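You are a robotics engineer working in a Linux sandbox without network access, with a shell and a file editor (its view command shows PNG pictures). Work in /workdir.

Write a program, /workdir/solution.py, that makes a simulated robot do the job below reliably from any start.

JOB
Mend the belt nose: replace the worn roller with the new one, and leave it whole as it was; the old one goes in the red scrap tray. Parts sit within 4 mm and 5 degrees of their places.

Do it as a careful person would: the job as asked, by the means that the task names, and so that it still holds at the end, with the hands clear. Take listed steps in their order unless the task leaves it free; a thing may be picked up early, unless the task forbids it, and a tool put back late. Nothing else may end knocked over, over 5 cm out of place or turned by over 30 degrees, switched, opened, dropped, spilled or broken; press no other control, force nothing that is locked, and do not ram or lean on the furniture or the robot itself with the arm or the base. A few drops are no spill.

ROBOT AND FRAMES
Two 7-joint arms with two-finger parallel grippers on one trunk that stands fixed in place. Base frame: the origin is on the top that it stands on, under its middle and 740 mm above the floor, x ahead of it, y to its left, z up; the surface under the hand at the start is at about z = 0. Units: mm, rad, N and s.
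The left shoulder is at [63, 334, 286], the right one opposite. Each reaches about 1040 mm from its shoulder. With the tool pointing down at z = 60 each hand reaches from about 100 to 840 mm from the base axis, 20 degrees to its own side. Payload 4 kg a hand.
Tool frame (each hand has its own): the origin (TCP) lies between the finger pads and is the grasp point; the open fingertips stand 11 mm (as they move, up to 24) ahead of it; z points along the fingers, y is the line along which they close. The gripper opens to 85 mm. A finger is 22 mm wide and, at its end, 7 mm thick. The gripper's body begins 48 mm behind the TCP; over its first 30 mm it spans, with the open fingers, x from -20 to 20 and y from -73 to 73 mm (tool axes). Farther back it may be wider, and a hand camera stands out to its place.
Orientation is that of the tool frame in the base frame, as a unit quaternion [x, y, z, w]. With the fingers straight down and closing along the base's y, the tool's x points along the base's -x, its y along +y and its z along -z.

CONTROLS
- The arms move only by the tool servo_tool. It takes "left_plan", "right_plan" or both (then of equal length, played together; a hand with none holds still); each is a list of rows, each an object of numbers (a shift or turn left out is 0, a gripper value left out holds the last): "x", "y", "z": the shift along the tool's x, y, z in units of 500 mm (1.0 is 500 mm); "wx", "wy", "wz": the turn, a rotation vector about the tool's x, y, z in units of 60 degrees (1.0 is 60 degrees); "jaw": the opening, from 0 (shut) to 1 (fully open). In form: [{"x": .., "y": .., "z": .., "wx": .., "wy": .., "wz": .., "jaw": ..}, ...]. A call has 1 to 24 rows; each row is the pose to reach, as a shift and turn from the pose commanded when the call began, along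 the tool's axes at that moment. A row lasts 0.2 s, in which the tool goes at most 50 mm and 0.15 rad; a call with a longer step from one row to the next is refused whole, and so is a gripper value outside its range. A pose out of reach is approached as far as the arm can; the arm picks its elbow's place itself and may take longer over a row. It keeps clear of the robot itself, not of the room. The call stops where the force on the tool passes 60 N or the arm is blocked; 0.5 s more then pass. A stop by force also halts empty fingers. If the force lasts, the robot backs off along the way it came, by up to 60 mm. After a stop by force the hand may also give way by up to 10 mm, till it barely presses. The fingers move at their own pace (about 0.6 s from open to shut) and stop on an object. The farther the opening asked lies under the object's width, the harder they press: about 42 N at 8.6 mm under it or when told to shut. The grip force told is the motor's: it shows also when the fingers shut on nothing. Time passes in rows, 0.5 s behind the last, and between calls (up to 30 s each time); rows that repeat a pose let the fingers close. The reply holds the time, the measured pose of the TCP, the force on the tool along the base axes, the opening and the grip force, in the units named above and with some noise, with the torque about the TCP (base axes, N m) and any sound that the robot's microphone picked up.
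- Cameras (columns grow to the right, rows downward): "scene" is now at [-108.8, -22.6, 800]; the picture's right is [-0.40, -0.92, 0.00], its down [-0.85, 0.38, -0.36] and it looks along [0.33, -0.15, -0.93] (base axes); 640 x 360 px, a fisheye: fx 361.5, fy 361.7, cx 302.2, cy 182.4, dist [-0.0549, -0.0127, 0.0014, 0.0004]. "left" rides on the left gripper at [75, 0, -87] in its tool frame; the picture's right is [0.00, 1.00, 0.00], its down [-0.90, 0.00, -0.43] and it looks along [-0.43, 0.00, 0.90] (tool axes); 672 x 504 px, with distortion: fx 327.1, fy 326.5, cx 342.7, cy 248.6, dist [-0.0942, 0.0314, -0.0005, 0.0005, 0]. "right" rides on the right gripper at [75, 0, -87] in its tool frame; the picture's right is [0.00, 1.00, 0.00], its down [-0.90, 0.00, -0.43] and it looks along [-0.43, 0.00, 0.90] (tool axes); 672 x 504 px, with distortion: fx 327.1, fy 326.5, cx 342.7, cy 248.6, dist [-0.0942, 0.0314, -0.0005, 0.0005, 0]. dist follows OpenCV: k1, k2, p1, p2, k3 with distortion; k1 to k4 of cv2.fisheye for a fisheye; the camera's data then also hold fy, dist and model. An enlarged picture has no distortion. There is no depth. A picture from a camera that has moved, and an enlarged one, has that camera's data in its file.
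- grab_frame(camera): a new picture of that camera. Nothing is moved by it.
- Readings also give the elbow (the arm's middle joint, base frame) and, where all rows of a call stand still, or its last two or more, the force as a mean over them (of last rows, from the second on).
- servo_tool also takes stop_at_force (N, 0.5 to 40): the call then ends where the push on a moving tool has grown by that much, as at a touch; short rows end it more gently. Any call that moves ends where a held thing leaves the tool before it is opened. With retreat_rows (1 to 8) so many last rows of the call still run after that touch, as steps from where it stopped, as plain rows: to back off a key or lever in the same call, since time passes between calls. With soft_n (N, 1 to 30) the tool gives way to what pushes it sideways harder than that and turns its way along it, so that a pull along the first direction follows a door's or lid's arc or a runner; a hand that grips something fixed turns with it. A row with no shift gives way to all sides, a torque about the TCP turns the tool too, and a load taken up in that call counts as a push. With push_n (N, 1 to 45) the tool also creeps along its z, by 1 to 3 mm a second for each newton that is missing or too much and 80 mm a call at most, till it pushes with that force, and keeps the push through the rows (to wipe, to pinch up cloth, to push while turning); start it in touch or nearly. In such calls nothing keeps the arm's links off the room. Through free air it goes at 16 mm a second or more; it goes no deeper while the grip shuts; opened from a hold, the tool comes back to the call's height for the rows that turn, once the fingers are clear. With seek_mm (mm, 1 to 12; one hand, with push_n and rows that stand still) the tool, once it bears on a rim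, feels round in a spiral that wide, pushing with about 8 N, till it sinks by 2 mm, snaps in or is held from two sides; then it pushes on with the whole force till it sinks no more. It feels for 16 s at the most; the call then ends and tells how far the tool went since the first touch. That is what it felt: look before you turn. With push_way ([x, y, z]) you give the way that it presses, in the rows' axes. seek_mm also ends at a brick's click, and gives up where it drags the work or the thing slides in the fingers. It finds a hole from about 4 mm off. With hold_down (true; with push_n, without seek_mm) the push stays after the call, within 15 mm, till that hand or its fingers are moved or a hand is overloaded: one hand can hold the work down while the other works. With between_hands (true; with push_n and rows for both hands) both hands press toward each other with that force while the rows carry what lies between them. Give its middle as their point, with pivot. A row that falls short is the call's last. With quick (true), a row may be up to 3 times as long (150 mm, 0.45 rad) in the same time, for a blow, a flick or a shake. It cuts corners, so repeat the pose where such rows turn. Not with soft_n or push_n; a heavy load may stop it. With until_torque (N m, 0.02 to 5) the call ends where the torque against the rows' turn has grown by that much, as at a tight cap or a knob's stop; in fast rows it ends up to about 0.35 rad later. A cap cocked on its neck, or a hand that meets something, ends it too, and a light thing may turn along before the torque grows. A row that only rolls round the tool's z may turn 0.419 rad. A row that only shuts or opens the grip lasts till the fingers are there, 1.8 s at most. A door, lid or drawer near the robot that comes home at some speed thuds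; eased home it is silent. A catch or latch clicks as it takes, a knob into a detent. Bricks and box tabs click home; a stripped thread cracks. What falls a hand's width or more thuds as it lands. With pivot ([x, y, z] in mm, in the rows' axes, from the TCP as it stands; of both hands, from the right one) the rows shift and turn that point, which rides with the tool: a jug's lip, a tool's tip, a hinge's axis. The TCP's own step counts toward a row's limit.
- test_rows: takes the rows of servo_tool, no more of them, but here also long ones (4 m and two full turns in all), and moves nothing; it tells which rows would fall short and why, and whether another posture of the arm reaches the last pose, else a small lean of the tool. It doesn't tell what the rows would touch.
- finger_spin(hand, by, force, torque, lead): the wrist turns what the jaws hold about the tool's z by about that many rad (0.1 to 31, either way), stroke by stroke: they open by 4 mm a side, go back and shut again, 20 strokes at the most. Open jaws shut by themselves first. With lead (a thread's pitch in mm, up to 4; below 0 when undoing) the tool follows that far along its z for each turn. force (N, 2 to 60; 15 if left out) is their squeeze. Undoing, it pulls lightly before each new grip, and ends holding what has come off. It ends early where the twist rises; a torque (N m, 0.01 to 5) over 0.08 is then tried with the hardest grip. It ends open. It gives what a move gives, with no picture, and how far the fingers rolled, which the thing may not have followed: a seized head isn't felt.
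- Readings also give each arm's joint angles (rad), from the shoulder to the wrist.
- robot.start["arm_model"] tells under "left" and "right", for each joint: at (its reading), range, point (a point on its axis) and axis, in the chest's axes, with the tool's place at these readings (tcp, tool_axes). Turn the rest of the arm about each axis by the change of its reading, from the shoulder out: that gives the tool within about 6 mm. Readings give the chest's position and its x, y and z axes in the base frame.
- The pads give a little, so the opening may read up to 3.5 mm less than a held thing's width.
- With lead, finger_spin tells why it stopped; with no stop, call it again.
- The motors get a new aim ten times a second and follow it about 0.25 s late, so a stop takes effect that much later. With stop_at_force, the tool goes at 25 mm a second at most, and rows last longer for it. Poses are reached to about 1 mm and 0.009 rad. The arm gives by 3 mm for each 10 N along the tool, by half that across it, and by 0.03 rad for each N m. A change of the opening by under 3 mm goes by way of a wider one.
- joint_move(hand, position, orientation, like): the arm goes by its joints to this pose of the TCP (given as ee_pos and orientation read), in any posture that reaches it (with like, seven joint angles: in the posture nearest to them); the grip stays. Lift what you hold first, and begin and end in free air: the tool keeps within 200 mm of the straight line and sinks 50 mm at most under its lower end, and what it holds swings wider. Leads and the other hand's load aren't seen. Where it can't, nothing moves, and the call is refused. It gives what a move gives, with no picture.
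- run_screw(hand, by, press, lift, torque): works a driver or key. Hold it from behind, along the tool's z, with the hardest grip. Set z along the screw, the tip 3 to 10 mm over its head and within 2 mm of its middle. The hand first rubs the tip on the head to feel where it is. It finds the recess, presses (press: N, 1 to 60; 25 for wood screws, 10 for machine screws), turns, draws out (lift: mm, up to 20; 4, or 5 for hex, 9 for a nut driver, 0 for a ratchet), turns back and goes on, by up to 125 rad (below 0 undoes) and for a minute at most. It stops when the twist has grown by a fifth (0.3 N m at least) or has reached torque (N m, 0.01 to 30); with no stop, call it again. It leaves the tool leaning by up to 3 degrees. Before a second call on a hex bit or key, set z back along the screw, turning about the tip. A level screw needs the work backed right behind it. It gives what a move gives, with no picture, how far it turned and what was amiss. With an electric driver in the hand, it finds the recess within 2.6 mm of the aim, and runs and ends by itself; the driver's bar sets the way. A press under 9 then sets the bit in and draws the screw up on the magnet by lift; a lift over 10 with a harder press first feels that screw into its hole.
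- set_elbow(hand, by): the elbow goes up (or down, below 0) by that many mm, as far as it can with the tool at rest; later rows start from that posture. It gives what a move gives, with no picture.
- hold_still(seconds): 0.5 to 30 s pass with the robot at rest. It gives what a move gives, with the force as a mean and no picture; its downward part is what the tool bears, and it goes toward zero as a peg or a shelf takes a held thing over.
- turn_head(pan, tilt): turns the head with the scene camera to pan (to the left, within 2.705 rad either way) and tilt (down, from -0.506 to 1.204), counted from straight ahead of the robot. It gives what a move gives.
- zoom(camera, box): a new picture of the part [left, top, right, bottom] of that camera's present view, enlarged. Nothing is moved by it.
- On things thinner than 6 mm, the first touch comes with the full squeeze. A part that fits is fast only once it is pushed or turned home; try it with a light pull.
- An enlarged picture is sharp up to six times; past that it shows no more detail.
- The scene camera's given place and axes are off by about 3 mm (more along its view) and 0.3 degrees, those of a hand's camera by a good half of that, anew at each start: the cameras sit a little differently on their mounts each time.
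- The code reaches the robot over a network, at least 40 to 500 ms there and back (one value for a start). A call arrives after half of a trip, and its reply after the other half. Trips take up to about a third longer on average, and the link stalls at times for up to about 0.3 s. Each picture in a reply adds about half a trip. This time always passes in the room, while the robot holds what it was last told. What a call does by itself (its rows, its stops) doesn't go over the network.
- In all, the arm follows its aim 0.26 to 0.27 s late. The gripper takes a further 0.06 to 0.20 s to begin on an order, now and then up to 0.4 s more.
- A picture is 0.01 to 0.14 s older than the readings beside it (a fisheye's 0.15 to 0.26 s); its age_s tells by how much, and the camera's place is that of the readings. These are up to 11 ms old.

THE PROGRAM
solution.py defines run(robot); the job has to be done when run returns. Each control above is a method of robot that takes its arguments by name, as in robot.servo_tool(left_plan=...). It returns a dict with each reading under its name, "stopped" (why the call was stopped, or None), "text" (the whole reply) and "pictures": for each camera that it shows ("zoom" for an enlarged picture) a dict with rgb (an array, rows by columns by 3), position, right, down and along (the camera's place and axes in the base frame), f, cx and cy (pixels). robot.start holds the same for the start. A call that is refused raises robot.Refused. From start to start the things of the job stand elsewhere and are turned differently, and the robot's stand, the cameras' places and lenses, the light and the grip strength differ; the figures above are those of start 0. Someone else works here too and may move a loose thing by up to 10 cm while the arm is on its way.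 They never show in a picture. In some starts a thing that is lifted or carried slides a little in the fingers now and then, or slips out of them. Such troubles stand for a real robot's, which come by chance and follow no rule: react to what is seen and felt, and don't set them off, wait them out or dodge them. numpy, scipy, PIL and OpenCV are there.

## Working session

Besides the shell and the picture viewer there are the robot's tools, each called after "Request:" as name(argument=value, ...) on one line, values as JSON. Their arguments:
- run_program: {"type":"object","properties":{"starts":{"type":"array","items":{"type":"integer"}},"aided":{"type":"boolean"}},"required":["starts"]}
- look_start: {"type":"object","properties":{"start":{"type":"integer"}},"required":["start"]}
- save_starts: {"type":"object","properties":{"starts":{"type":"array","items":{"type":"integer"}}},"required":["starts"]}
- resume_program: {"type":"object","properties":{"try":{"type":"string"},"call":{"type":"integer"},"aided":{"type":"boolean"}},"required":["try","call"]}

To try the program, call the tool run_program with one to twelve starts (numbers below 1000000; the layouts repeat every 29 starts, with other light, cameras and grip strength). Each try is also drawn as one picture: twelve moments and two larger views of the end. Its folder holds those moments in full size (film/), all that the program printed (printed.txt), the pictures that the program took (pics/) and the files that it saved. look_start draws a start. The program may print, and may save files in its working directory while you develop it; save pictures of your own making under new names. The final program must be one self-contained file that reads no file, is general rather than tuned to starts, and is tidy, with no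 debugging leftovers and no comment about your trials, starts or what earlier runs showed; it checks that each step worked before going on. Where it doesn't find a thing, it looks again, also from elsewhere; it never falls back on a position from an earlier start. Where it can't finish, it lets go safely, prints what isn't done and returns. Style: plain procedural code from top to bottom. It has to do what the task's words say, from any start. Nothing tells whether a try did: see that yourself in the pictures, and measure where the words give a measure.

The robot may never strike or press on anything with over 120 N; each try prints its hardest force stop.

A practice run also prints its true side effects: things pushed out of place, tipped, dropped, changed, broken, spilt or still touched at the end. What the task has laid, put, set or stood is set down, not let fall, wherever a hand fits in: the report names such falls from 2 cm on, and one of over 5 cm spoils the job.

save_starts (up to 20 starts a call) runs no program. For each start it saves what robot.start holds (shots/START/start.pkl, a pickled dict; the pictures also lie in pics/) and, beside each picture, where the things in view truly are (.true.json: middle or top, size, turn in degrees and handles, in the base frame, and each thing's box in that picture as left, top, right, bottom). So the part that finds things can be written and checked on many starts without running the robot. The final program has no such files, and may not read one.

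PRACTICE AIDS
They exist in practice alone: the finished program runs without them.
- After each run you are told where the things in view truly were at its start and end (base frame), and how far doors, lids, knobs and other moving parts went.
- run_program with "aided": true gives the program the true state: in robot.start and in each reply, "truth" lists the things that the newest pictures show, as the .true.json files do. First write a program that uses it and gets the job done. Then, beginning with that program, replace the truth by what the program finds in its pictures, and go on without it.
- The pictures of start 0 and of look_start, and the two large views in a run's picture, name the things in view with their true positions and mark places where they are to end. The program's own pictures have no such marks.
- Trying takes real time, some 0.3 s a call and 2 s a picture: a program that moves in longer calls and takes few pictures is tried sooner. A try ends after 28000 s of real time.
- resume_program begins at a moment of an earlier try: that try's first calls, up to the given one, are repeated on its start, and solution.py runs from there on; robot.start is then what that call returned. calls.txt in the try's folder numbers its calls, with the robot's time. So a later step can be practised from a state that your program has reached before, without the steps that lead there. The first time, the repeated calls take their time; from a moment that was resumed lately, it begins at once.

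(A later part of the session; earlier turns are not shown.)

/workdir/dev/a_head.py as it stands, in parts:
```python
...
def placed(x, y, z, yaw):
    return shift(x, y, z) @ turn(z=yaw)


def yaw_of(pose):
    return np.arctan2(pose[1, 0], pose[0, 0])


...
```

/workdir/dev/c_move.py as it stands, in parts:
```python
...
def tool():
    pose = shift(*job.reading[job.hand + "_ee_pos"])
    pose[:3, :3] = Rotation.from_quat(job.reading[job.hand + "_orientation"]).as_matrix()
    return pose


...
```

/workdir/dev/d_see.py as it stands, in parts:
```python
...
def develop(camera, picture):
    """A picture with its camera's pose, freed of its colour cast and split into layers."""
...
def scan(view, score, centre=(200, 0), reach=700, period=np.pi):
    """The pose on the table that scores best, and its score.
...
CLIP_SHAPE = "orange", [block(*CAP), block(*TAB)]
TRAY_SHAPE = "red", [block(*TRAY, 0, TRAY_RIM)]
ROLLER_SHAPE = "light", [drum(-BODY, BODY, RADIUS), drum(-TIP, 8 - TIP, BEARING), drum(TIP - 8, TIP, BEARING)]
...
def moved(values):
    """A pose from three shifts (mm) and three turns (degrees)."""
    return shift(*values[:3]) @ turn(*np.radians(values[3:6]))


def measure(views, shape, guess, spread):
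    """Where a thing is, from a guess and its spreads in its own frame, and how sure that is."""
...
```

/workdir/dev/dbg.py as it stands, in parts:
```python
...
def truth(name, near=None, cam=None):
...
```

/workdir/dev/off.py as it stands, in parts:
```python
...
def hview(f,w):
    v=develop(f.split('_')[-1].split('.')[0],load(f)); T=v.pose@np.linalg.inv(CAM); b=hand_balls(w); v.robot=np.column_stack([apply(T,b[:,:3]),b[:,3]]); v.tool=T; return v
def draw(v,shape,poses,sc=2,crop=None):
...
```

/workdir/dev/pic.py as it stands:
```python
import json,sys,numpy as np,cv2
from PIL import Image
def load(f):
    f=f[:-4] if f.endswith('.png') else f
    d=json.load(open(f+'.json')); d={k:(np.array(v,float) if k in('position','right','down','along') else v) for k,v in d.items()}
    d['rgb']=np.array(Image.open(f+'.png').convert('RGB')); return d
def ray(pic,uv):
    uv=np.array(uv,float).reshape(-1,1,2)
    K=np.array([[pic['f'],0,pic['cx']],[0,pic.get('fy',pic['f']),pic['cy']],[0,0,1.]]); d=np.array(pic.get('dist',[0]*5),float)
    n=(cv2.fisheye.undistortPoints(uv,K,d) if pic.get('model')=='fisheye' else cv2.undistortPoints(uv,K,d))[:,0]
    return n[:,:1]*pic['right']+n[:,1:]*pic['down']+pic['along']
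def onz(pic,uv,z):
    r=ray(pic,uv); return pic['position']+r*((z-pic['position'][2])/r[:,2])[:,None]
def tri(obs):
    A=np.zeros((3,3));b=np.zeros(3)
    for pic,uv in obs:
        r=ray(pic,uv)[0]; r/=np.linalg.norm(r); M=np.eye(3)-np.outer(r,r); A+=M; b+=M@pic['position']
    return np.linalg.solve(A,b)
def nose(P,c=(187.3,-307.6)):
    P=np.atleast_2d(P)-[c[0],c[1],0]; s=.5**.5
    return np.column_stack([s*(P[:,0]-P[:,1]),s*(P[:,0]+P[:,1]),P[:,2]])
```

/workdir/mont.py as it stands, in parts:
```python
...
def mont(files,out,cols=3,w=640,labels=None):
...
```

View /tmp/m2.png

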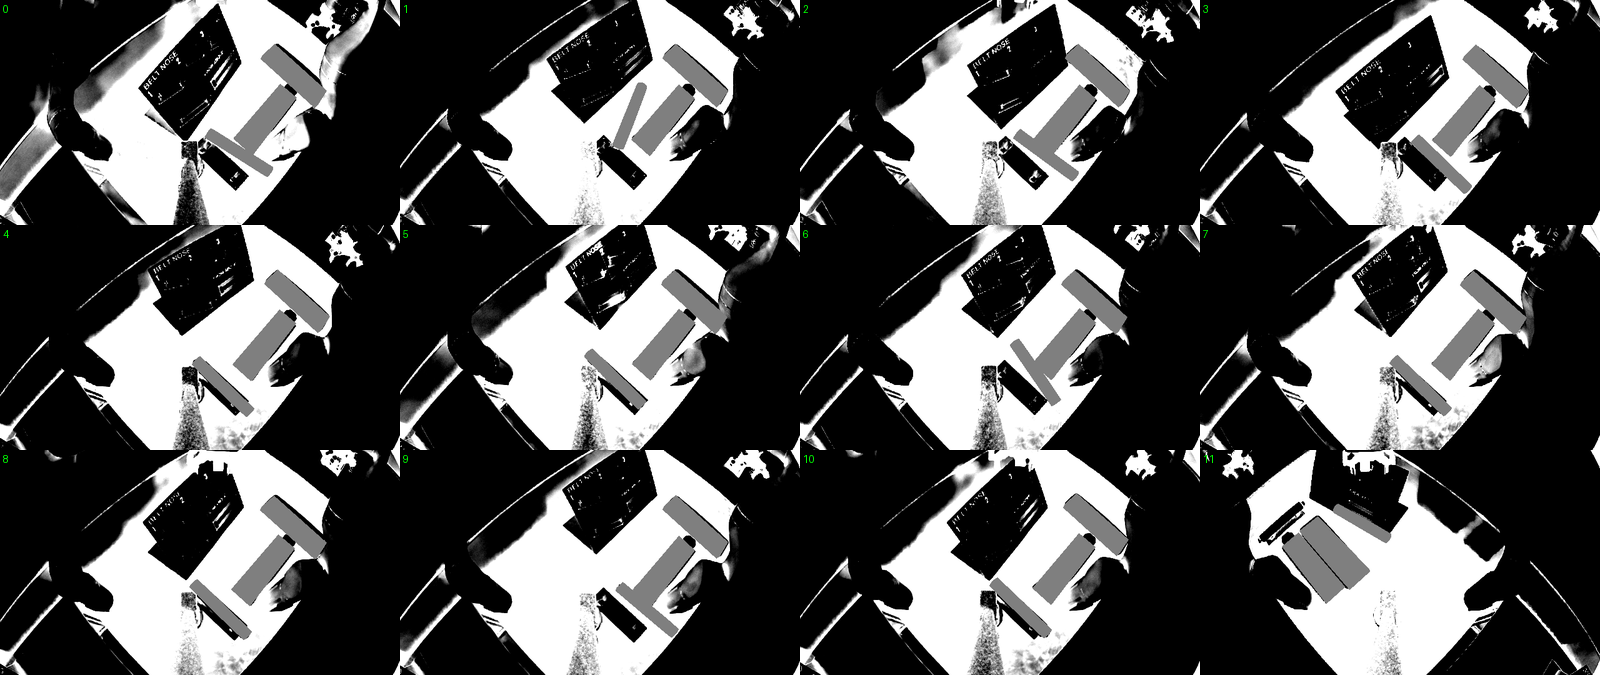

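```bash
cd /workdir && cat > /tmp/t.py <<'E'
exec(open('/workdir/dev/off.py').read())
ims=[]
for s in (29,30,36,37,39,40):
    f=f'runs/009_start{s}/pics/002_scene.png'; v=develop('scene',load(f)); t=[t for t in json.load(open(f'runs/009_start{s}/truth.json')) if t['name']=='scrap tray'][0]
    T=placed(*t['centre'][:2],0,np.radians(t['yaw']+90)); g,_=scan(v,like_tray); t0=time.time(); m,sup=measure([v],TRAY_SHAPE,g,(8,4,0,0,0,2))
    print(t['centre'],g[:2,3],m[:2,3],np.degrees(yaw_of(m)).round(1),sup*100,round(time.time()-t0,2))
    ims.append(draw(v,TRAY_SHAPE,[T,m],4,80))
mont(ims,'/tmp/m1.png',3,500)
E
python3 /tmp/t.py
```

```text
[392.0, -491.0, 15.0] [ 392.5 -475.8] [ 399.2 -491.6] 42.5 [43.  63.9 55.9] 0.16
[393.0, -491.0, 15.0] [ 395.2 -484.3] [ 398.2 -486. ] 44.9 [81.1 93.3 94.4] 0.07
[393.0, -491.0, 15.0] [ 381.3 -469.9] [ 393.  -480.9] 43.5 [66.9 74.9 67.7] 0.09
[393.0, -491.0, 15.0] [ 384.1 -472.8] [ 394.7 -484.9] 44.1 [72.  87.9 84.3] 0.1
[392.0, -491.0, 15.0] [ 400.8 -490.1] [ 402.9 -492.7] 44.6 [80.7 93.2 94.2] 0.07
[253.0, 225.0, 15.0] [260.5 225.3] [264.5 227.9] 42.9 [80.5 76.4 79.9] 0.07
```

View /tmp/m1.png

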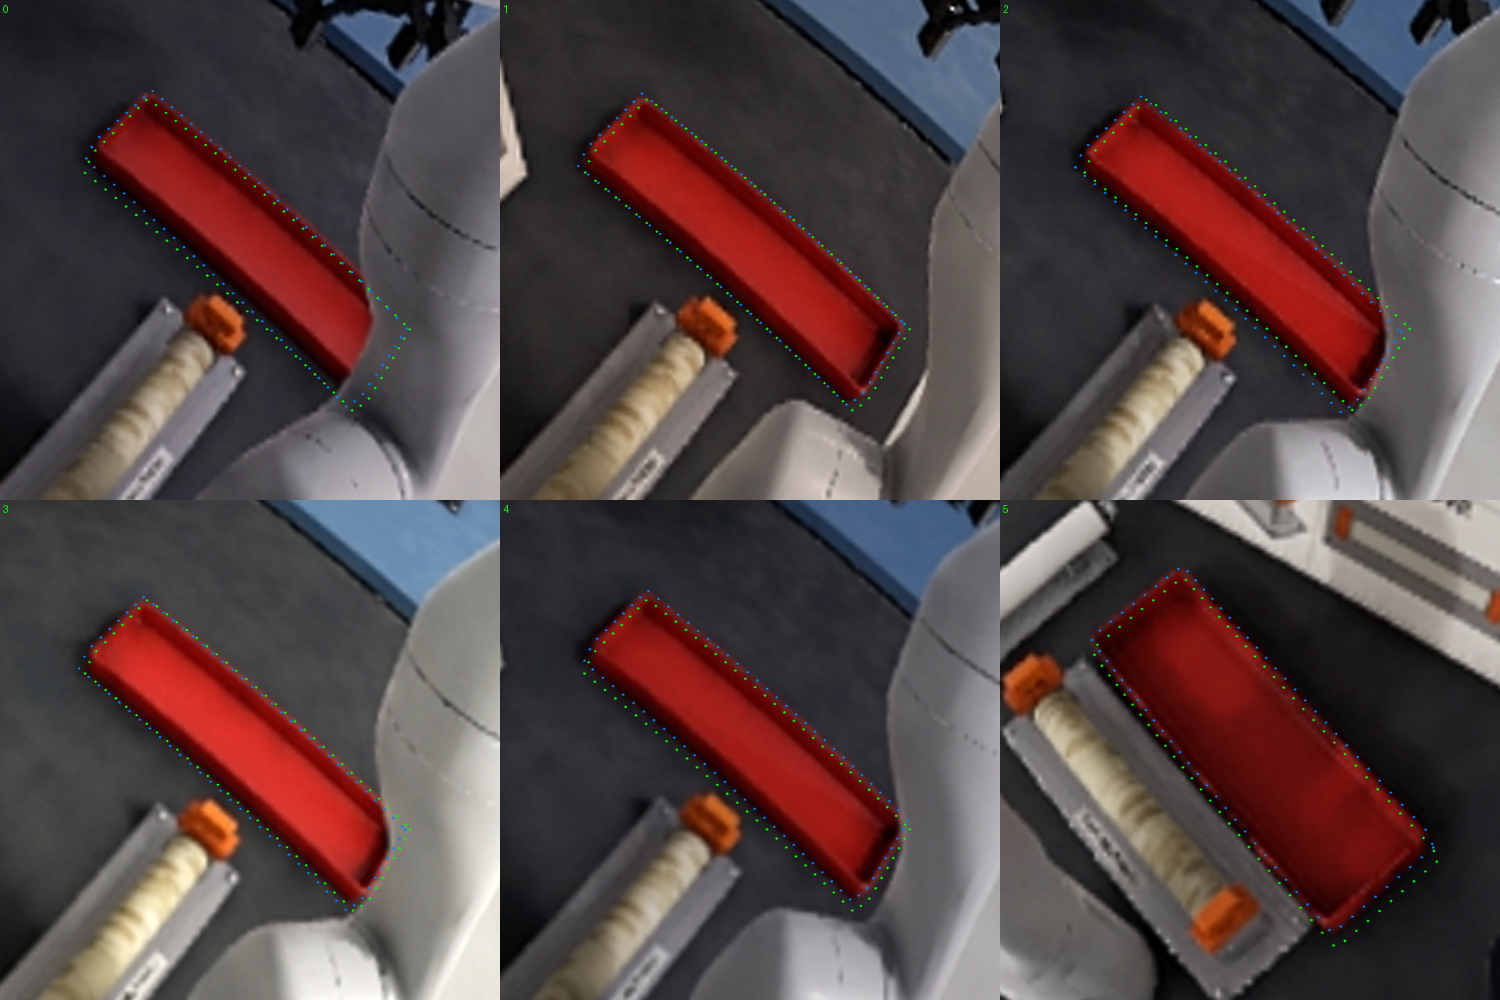

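```bash
cd /workdir && cat > /tmp/t.py <<'E'
exec(open('/workdir/dev/off.py').read())
import re
ims=[];ims2=[]
for s in (0,1,2,3,5,11):
    d=f'runs/008_start{s}'
    pics=sorted(glob.glob(d+'/pics/*_right.png' if s!=11 else d+'/pics/*_left.png'))[1:]
    L=open(d+'/printed.txt').read().split('\n'); w=85; tr=[]
    for l in L:
        m=re.search(r' w ([\d.]+) ',l)
        if m: w=float(m[1])
        m=re.search(r'truth (\D+) \[(.*?)\] (\S+) (\S+)',l)
        if m: tr.append((m[1],np.array(eval(m[2])),float(m[3]),float(m[4]),w))
    print(s,len(pics),len(tr))
    for f,(name,c,yaw,tilt,w) in zip(pics,tr):
        v=hview(f,w)
        if name=='keeper clip':
            T=placed(*c[:2],c[2]-17,np.radians(yaw+90)); g=T@moved([3,-2,1,0,0,3]); t0=time.time()
            m,sup=measure([v],CLIP_SHAPE,g,(4,4,2,1,2,3) if w<20 else (5,5,1,0,0,4))
            e=np.linalg.inv(T)@m; print(' ',f[-13:],'clip',w,'err(tool)',v.tool[:3,:3].T@(m[:3,3]-T[:3,3]),np.degrees(Rotation.from_matrix(e[:3,:3]).as_rotvec()),tilt,(sup*100).round(),round(time.time()-t0,2))
            if s in(0,2,11): ims.append(draw(v,CLIP_SHAPE,[m],3,60))
        elif name=='new roller':
            T=placed(*c,np.radians(yaw)); g=T@moved([3,-2,1,0,0,1]); t0=time.time()
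            m,sup=measure([v],ROLLER_SHAPE,g,(4,3,3,0,1.5,1.5))
            e=np.linalg.inv(T)@m; print(' ',f[-13:],'roll',w,'err',e[:3,3],np.degrees(Rotation.from_matrix(e[:3,:3]).as_rotvec()),tilt,(sup*100).round(),round(time.time()-t0,2))
            ims2.append(draw(v,ROLLER_SHAPE,[m],2))
mont(ims,'/tmp/m1.png',6,300); mont(ims2[:12],'/tmp/m2.png',3,640)
E
python3 /tmp/t.py
```

```text
0 18 18
  013_right.png clip 13.9 err(tool) [ 2.1 -2.6  1.4] [-0.1  0.1  0.4] 0.0 [83. 61. 76. 56. 74. 73.] 0.37
  015_right.png clip 13.9 err(tool) [ 3.  -2.   0.1] [ 0.2 -0.3  0.1] 0.0 [76. 72. 57. 66. 64. 83.] 0.32
  030_right.png clip 13.8 err(tool) [ 2.9 -2.  -0.7] [-0.1 -0.2  0.5] 0.0 [76. 80. 65. 73. 77. 76.] 0.43
  033_right.png clip 13.8 err(tool) [ 3.3 -1.7 -1. ] [ 0.1 -0.4 -0.1] 0.0 [83. 86. 71. 83. 85. 84.] 0.39
  063_right.png roll 58.2 err [-0.3 -1.5 -4. ] [-0.   0.2 -0.5] 0.0 [ 94. 100.  99.  99. 100.] 0.3
  073_right.png roll 35.5 err [-1.1 -1.5 -3. ] [-0.   0.2 -0.2] 0.0 [92. 97. 93. 96. 98.] 0.41
  078_right.png roll 35.5 err [-1.3 -1.7 -3.5] [-0.   0.2  0.2] 4.0 [85. 86. 95. 97. 84.] 0.38
  082_right.png roll 35.5 err [-0.1 -1.4 -3.4] [-0.   0.1 -0.2] 3.0 [91. 94. 91. 92. 95.] 0.51
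  085_right.png roll 49.8 err [2.  2.9 6.6] [-0.   1.1  0.4] 0.0 [69. 75. 83. 83. 77.] 0.38
  088_right.png clip 36.1 err(tool) [ 0.4 -2.1 -2.9] [ 0.   0.  -0.3] 0.0 [66. 87. 54. 81.] 0.16
  102_right.png clip 14.1 err(tool) [ 3.1 -1.7 -1.4] [-0.8 -0.4  0.6] 1.0 [74. 88. 62. 81. 79. 87.] 0.48
  108_right.png clip 35.6 err(tool) [ 3.5 -1.5 -2.3] [ 0.   0.  -0.5] 0.0 [60. 81. 53. 76.] 0.13
  110_right.png clip 35.6 err(tool) [ 1.7 -1.8 -3.2] [ 0.   0.  -0.2] 0.0 [60. 84. 47. 75.] 0.19
  124_right.png clip 13.8 err(tool) [ 1.4 -2.   2.2] [-0.4  0.5  1.1] 0.0 [97. 72. 88. 68. 86. 84.] 0.33
  130_right.png clip 35.5 err(tool) [ 2.6 -2.2 -0.6] [0.  0.  0.2] 0.0 [66. 79. 55. 79.] 0.15
1 18 18
  014_right.png clip 14.0 err(tool) [ 1.   0.8 -0.3] [-0.2  0.1  1.1] 0.0 [63. 76. 45. 66. 54. 84.] 0.36
  016_right.png clip 14.0 err(tool) [ 2.8 -0.  -2.9] [-0.1 -0.5  0.5] 0.0 [63. 80. 45. 70. 55. 86.] 0.36
  029_right.png clip 13.9 err(tool) [1.7 1.1 0.3] [-0.5 -3.6  1.1] 0.0 [85. 73. 82. 65. 77. 73.] 0.39
  031_right.png clip 13.9 err(tool) [-1.6  1.7 -0.1] [-0.1 -0.   4. ] 0.0 [36. 75. 34. 68. 42. 75.] 0.38
  059_right.png roll 58.1 err [-2.9  0.9 -0.9] [-0.   0.   0.3] 0.0 [82. 99. 94. 92. 98.] 0.41
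  066_right.png roll 35.5 err [-2.5  0.4 -0.9] [ 0.  -0.1  0.3] 0.0 [89. 94. 94. 94. 94.] 0.38
  072_right.png roll 35.5 err [-3.4  0.4 -1. ] [ 0.  -0.3 -0.1] 16.0 [87. 94. 98. 98. 97.] 0.42
  076_right.png roll 35.5 err [-2.7  1.  -1.1] [-0.   0.   0.3] 16.0 [ 93.  99.  99.  99. 100.] 0.4
  079_right.png roll 50.0 err [-3.5  0.1 -1.1] [-0.   0.1  0.3] 15.0 [91. 98. 96. 98. 99.] 0.35
  082_right.png clip 35.9 err(tool) [-2.2  0.2 -0.3] [0.  0.  0.7] 0.0 [61. 72. 49. 71.] 0.13
  096_right.png clip 14.1 err(tool) [1.8 0.9 0.3] [-0.2 -3.4 -0. ] 0.0 [81. 80. 79. 74. 72. 79.] 0.46
  102_right.png clip 35.5 err(tool) [ 1.4  0.5 -0.6] [ 0.   0.  -0.4] 0.0 [88. 96. 84. 92.] 0.16
  104_right.png clip 35.5 err(tool) [ 1.1  0.3 -2.2] [ 0.   0.  -0.2] 0.0 [83. 98. 85. 93.] 0.12
  118_right.png clip 13.8 err(tool) [ 2.7  0.1 -3.7] [-0.4 -0.8  0.7] 0.0 [67. 72. 48. 57. 60. 83.] 0.42
  123_right.png clip 35.5 err(tool) [ 1.2  0.1 -1. ] [0.  0.  0.2] 0.0 [66. 94. 57. 89.] 0.12
2 20 20
  014_right.png clip 14.0 err(tool) [ 1.1  0.3 -1.2] [-0.3 -1.   3.4] 0.0 [81. 78. 76. 76. 75. 82.] 0.28
  018_right.png clip 14.0 err(tool) [0.1 0.  0.1] [ 0.  -0.6  1.2] 0.0 [86. 80. 86. 75. 82. 88.] 0.43
  030_right.png clip 14.0 err(tool) [ 1.7 -0.3 -2.1] [-0.2 -2.4  1.3] 0.0 [87. 74. 90. 72. 82. 70.] 0.38
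  033_right.png clip 14.0 err(tool) [ 2.6  0.6 -4. ] [-0.1 -0.4  1.9] 2.0 [97. 88. 95. 83. 90. 89.] 0.43
  063_right.png roll 58.3 err [-2.5 -0.8  1.8] [-0.   0.2  0.4] 90.0 [84. 98. 96. 96. 99.] 0.38
  073_right.png roll 35.6 err [ 0.3 -0.9  1.6] [ 0.  -0.2  0.1] 90.0 [90. 99. 98. 98. 99.] 0.38
  078_right.png roll 35.6 err [-2.4 -0.6  2.4] [-0.   0.1  0.2] 86.0 [88. 90. 97. 98. 94.] 0.44
  082_right.png roll 35.6 err [-2.6 -0.6  1.8] [ 0.  -0.2  0. ] 86.0 [91. 95. 91. 95. 97.] 0.36
  085_right.png roll 50.1 err [-1.9 -0.5  1.1] [-0.   0.   0.1] 86.0 [93. 98. 98. 98. 99.] 0.39
  088_right.png clip 36.3 err(tool) [ 1.9 -0.3 -2.7] [0.  0.  0.8] 0.0 [97. 95. 96. 91.] 0.16
  090_right.png clip 36.3 err(tool) [ 2.3 -0.4 -2.9] [0.  0.  0.4] 0.0 [92. 95. 90. 89.] 0.15
  101_right.png clip 14.3 err(tool) [ 1.3  0.7 -1.6] [-0.3 -2.3  2.3] 0.0 [88. 72. 90. 72. 81. 68.] 0.36
  107_right.png clip 35.5 err(tool) [ 1.2  0.3 -1.6] [ 0.   0.  -0.2] 0.0 [94. 85. 92. 83.] 0.16
  109_right.png clip 35.5 err(tool) [ 0.5 -0.4 -0.4] [ 0.   0.  -0.2] 0.0 [83. 94. 86. 89.] 0.12
  111_right.png clip 35.5 err(tool) [ 0.3 -0.2 -0.5] [ 0.   0.  -0.3] 0.0 [86. 96. 85. 92.] 0.11
  122_right.png clip 14.0 err(tool) [ 0.9  1.3 -1.9] [-0.2 -1.1  3.8] 0.0 [68. 78. 56. 69. 64. 80.] 0.43
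  128_right.png clip 35.5 err(tool) [ 0.8 -0.1 -0.8] [0.  0.  0.2] 0.0 [88. 96. 84. 93.] 0.16
3 20 20
  014_right.png clip 14.0 err(tool) [-0.7  1.5  2.2] [-0.2 -0.2  3.1] 0.0 [91. 85. 90. 79. 84. 89.] 0.46
  017_right.png clip 14.0 err(tool) [ 1.3  1.2 -0.7] [-0.1  0.   0.6] 1.0 [67. 77. 48. 69. 57. 86.] 0.5
  030_right.png clip 13.6 err(tool) [1.3 0.7 1.4] [-0.5 -3.4  0.5] 0.0 [77. 90. 80. 85. 71. 87.] 0.42
  034_right.png clip 13.6 err(tool) [ 7.   3.  -1.9] [0.3 0.3 1.7] 42.0 [19. 39. 31. 38.  7. 32.] 0.32
  064_right.png roll 57.9 err [ 2.  -1.  -1.7] [-0.   0.3  0.1] 102.0 [86. 97. 96. 95. 96.] 0.31
  075_right.png roll 60.8 err [ 0.7 -1.  -2. ] [-0.   0.2  0.2] 102.0 [91. 98. 98. 98. 98.] 0.4
  082_right.png roll 60.8 err [4.1 2.3 8.8] [-0.   0.6  1.1] 102.0 [25. 50. 54. 43. 39.] 0.23
  085_right.png roll 60.8 err [-1.5  1.2 -1.2] [-0.   0.6  1.5] 102.0 [80. 52. 46. 46. 57.] 0.29
  088_right.png roll 49.5 err [8.2 0.1 4.7] [-0.   0.2  0.4] 102.0 [ 9. 44. 55. 39. 28.] 0.21
  091_right.png clip 35.4 err(tool) [-10.6   2.2   2.5] [0.  0.  0.9] 44.0 [43. 38. 34. 44.] 0.16
  093_right.png clip 35.4 err(tool) [ 8.9  2.3 -4. ] [0.  0.  3.4] 44.0 [19. 31. 30. 26.] 0.17
  108_right.png clip 22.8 err(tool) [-5.3  0.7  0.4] [ 0.   0.  -1.8] 48.0 [25. 18. 19. 11.] 0.19
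  114_right.png clip 36.7 err(tool) [ 6.7 -0.1 -3.3] [ 0.   0.  -0.7] 52.0 [31. 34. 39. 24.] 0.16
  116_right.png clip 36.7 err(tool) [-1.  -0.1 -2.8] [0.  0.  0.4] 0.0 [65. 86. 55. 81.] 0.13
  119_right.png clip 36.7 err(tool) [-0.3 -0.1 -3. ] [0.  0.  0.3] 0.0 [54. 88. 47. 81.] 0.14
  132_right.png clip 14.0 err(tool) [-0.9  1.9  3.3] [-0.2  0.6  3.6] 0.0 [73. 71. 68. 63. 66. 73.] 0.33
  137_right.png clip 35.6 err(tool) [ 0.   0.1 -0.7] [0.  0.  0.6] 0.0 [56. 67. 44. 68.] 0.14
5 18 18
  014_right.png clip 13.8 err(tool) [ 0.1  0.2 -2.2] [ 0.1 -0.7  3.1] 0.0 [91. 87. 92. 84. 86. 87.] 0.43
  016_right.png clip 13.8 err(tool) [ 1.7  0.5 -2.8] [-0.1 -1.4  2. ] 1.0 [97. 91. 96. 87. 91. 94.] 0.35
  032_right.png clip 14.1 err(tool) [ 2.3 -1.  -1.9] [ 0.2 -2.4 -0.9] 0.0 [83. 83. 87. 83. 78. 75.] 0.47
  035_right.png clip 14.1 err(tool) [ 4.  -1.  -3.9] [ 0.4 -3.9  0.1] 0.0 [94. 94. 92. 90. 88. 92.] 0.54
  061_right.png roll 58.0 err [-0.6 -0.2  2.7] [-0.   0.7 -0.2] 2.0 [ 93. 100.  99.  99. 100.] 0.46
  071_right.png roll 35.6 err [-1.1  0.5  2.1] [-0.   0.1  0.1] 2.0 [91. 95. 98. 99. 96.] 0.37
  076_right.png roll 35.6 err [-4.3 -2.   1.7] [ 0.  -0.1  0.3] 38.0 [92. 99. 98. 99. 99.] 0.44
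  079_right.png roll 35.6 err [ 1.2 -1.   8.6] [-0.   0.1  0.2] 38.0 [84. 93. 91. 95. 96.] 0.38
  082_right.png roll 49.9 err [-3.5 -1.   1.6] [-0.   0.2  0.3] 38.0 [91. 96. 94. 94. 96.] 0.34
  085_right.png clip 36.2 err(tool) [-1.8 -1.6 -0.6] [ 0.   0.  -0.2] 0.0 [63. 52. 50. 55.] 0.15
  099_right.png clip 14.1 err(tool) [ 2.2 -0.8 -3. ] [ 0.3 -2.8 -0.9] 1.0 [77. 93. 78. 86. 70. 89.] 0.37
  105_right.png clip 35.9 err(tool) [ 1.2 -0.2 -1.7] [ 0.   0.  -0.6] 0.0 [82. 89. 86. 85.] 0.13
  107_right.png clip 35.9 err(tool) [-0.9  0.1 -2. ] [0.  0.  0.2] 0.0 [81. 59. 76. 61.] 0.14
  120_right.png clip 13.8 err(tool) [ 0.8 -0.4 -1.4] [-0.1 -0.2  2. ] 0.0 [91. 72. 89. 72. 85. 82.] 0.35
  126_right.png clip 36.1 err(tool) [-0.  -1.  -1.6] [0.  0.  0.3] 0.0 [90. 80. 83. 86.] 0.13
11 18 18
  /013_left.png clip 14.0 err(tool) [-1.4  0.2 -1.4] [-0.3 -0.9  2. ] 0.0 [80. 88. 84. 80. 77. 88.] 0.38
  /017_left.png clip 14.0 err(tool) [-1.3  0.3 -2.6] [-0.1 -1.1  2.8] 0.0 [83. 81. 86. 77. 78. 84.] 0.5
  /030_left.png clip 14.1 err(tool) [-0.8 -0.8 -1.5] [-0.  -3.2  0.5] 0.0 [72. 68. 69. 67. 74. 69.] 0.37
  /032_left.png clip 14.1 err(tool) [-1.3 -0.2 -0.6] [-0.2 -1.4  1.3] 0.0 [76. 87. 65. 80. 83. 87.] 0.41
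  /059_left.png roll 58.1 err [-1.1  1.1  1.1] [ 0.  -0.2 -0.1] 0.0 [86. 95. 93. 93. 95.] 0.28
  /066_left.png roll 35.5 err [3.  0.6 1.4] [ 0.  -0.2 -0.1] 0.0 [79. 87. 86. 84. 86.] 0.4
  /073_left.png roll 35.5 err [3.  0.5 0.3] [ 0.  -0.5  0.4] 20.0 [86. 97. 97. 97. 97.] 0.42
  /076_left.png roll 35.5 err [2.9 0.5 0.7] [ 0.  -0.2 -0.1] 20.0 [82. 90. 92. 94. 92.] 0.49
  /079_left.png roll 49.8 err [2.5 1.2 1.2] [ 0.  -0.  -0.1] 15.0 [89. 98. 98. 99. 99.] 0.42
  /082_left.png clip 35.8 err(tool) [-6.9 -0.6 -0.2] [ 0.  0. -1.] 0.0 [57. 73. 46. 70.] 0.12
  /094_left.png clip 14.1 err(tool) [-1.  -0.1 -0.9] [ 0.  -2.5  0.1] 0.0 [77. 70. 75. 66. 78. 67.] 0.45
  /100_left.png clip 35.5 err(tool) [-2.  -1.  -0.7] [0.  0.  0.9] 0.0 [73. 94. 71. 87.] 0.14
  /102_left.png clip 35.5 err(tool) [-0.7 -0.8 -3.3] [ 0.   0.  -0.6] 0.0 [70. 84. 76. 76.] 0.13
  /116_left.png clip 14.5 err(tool) [-2.   0.8 -1.6] [-0.1 -0.7  2.1] 0.0 [86. 87. 88. 80. 81. 88.] 0.33
  /122_left.png clip 35.4 err(tool) [-1.5 -0.3 -2.4] [ 0.   0.  -0.9] 0.0 [88. 79. 88. 82.] 0.14
```

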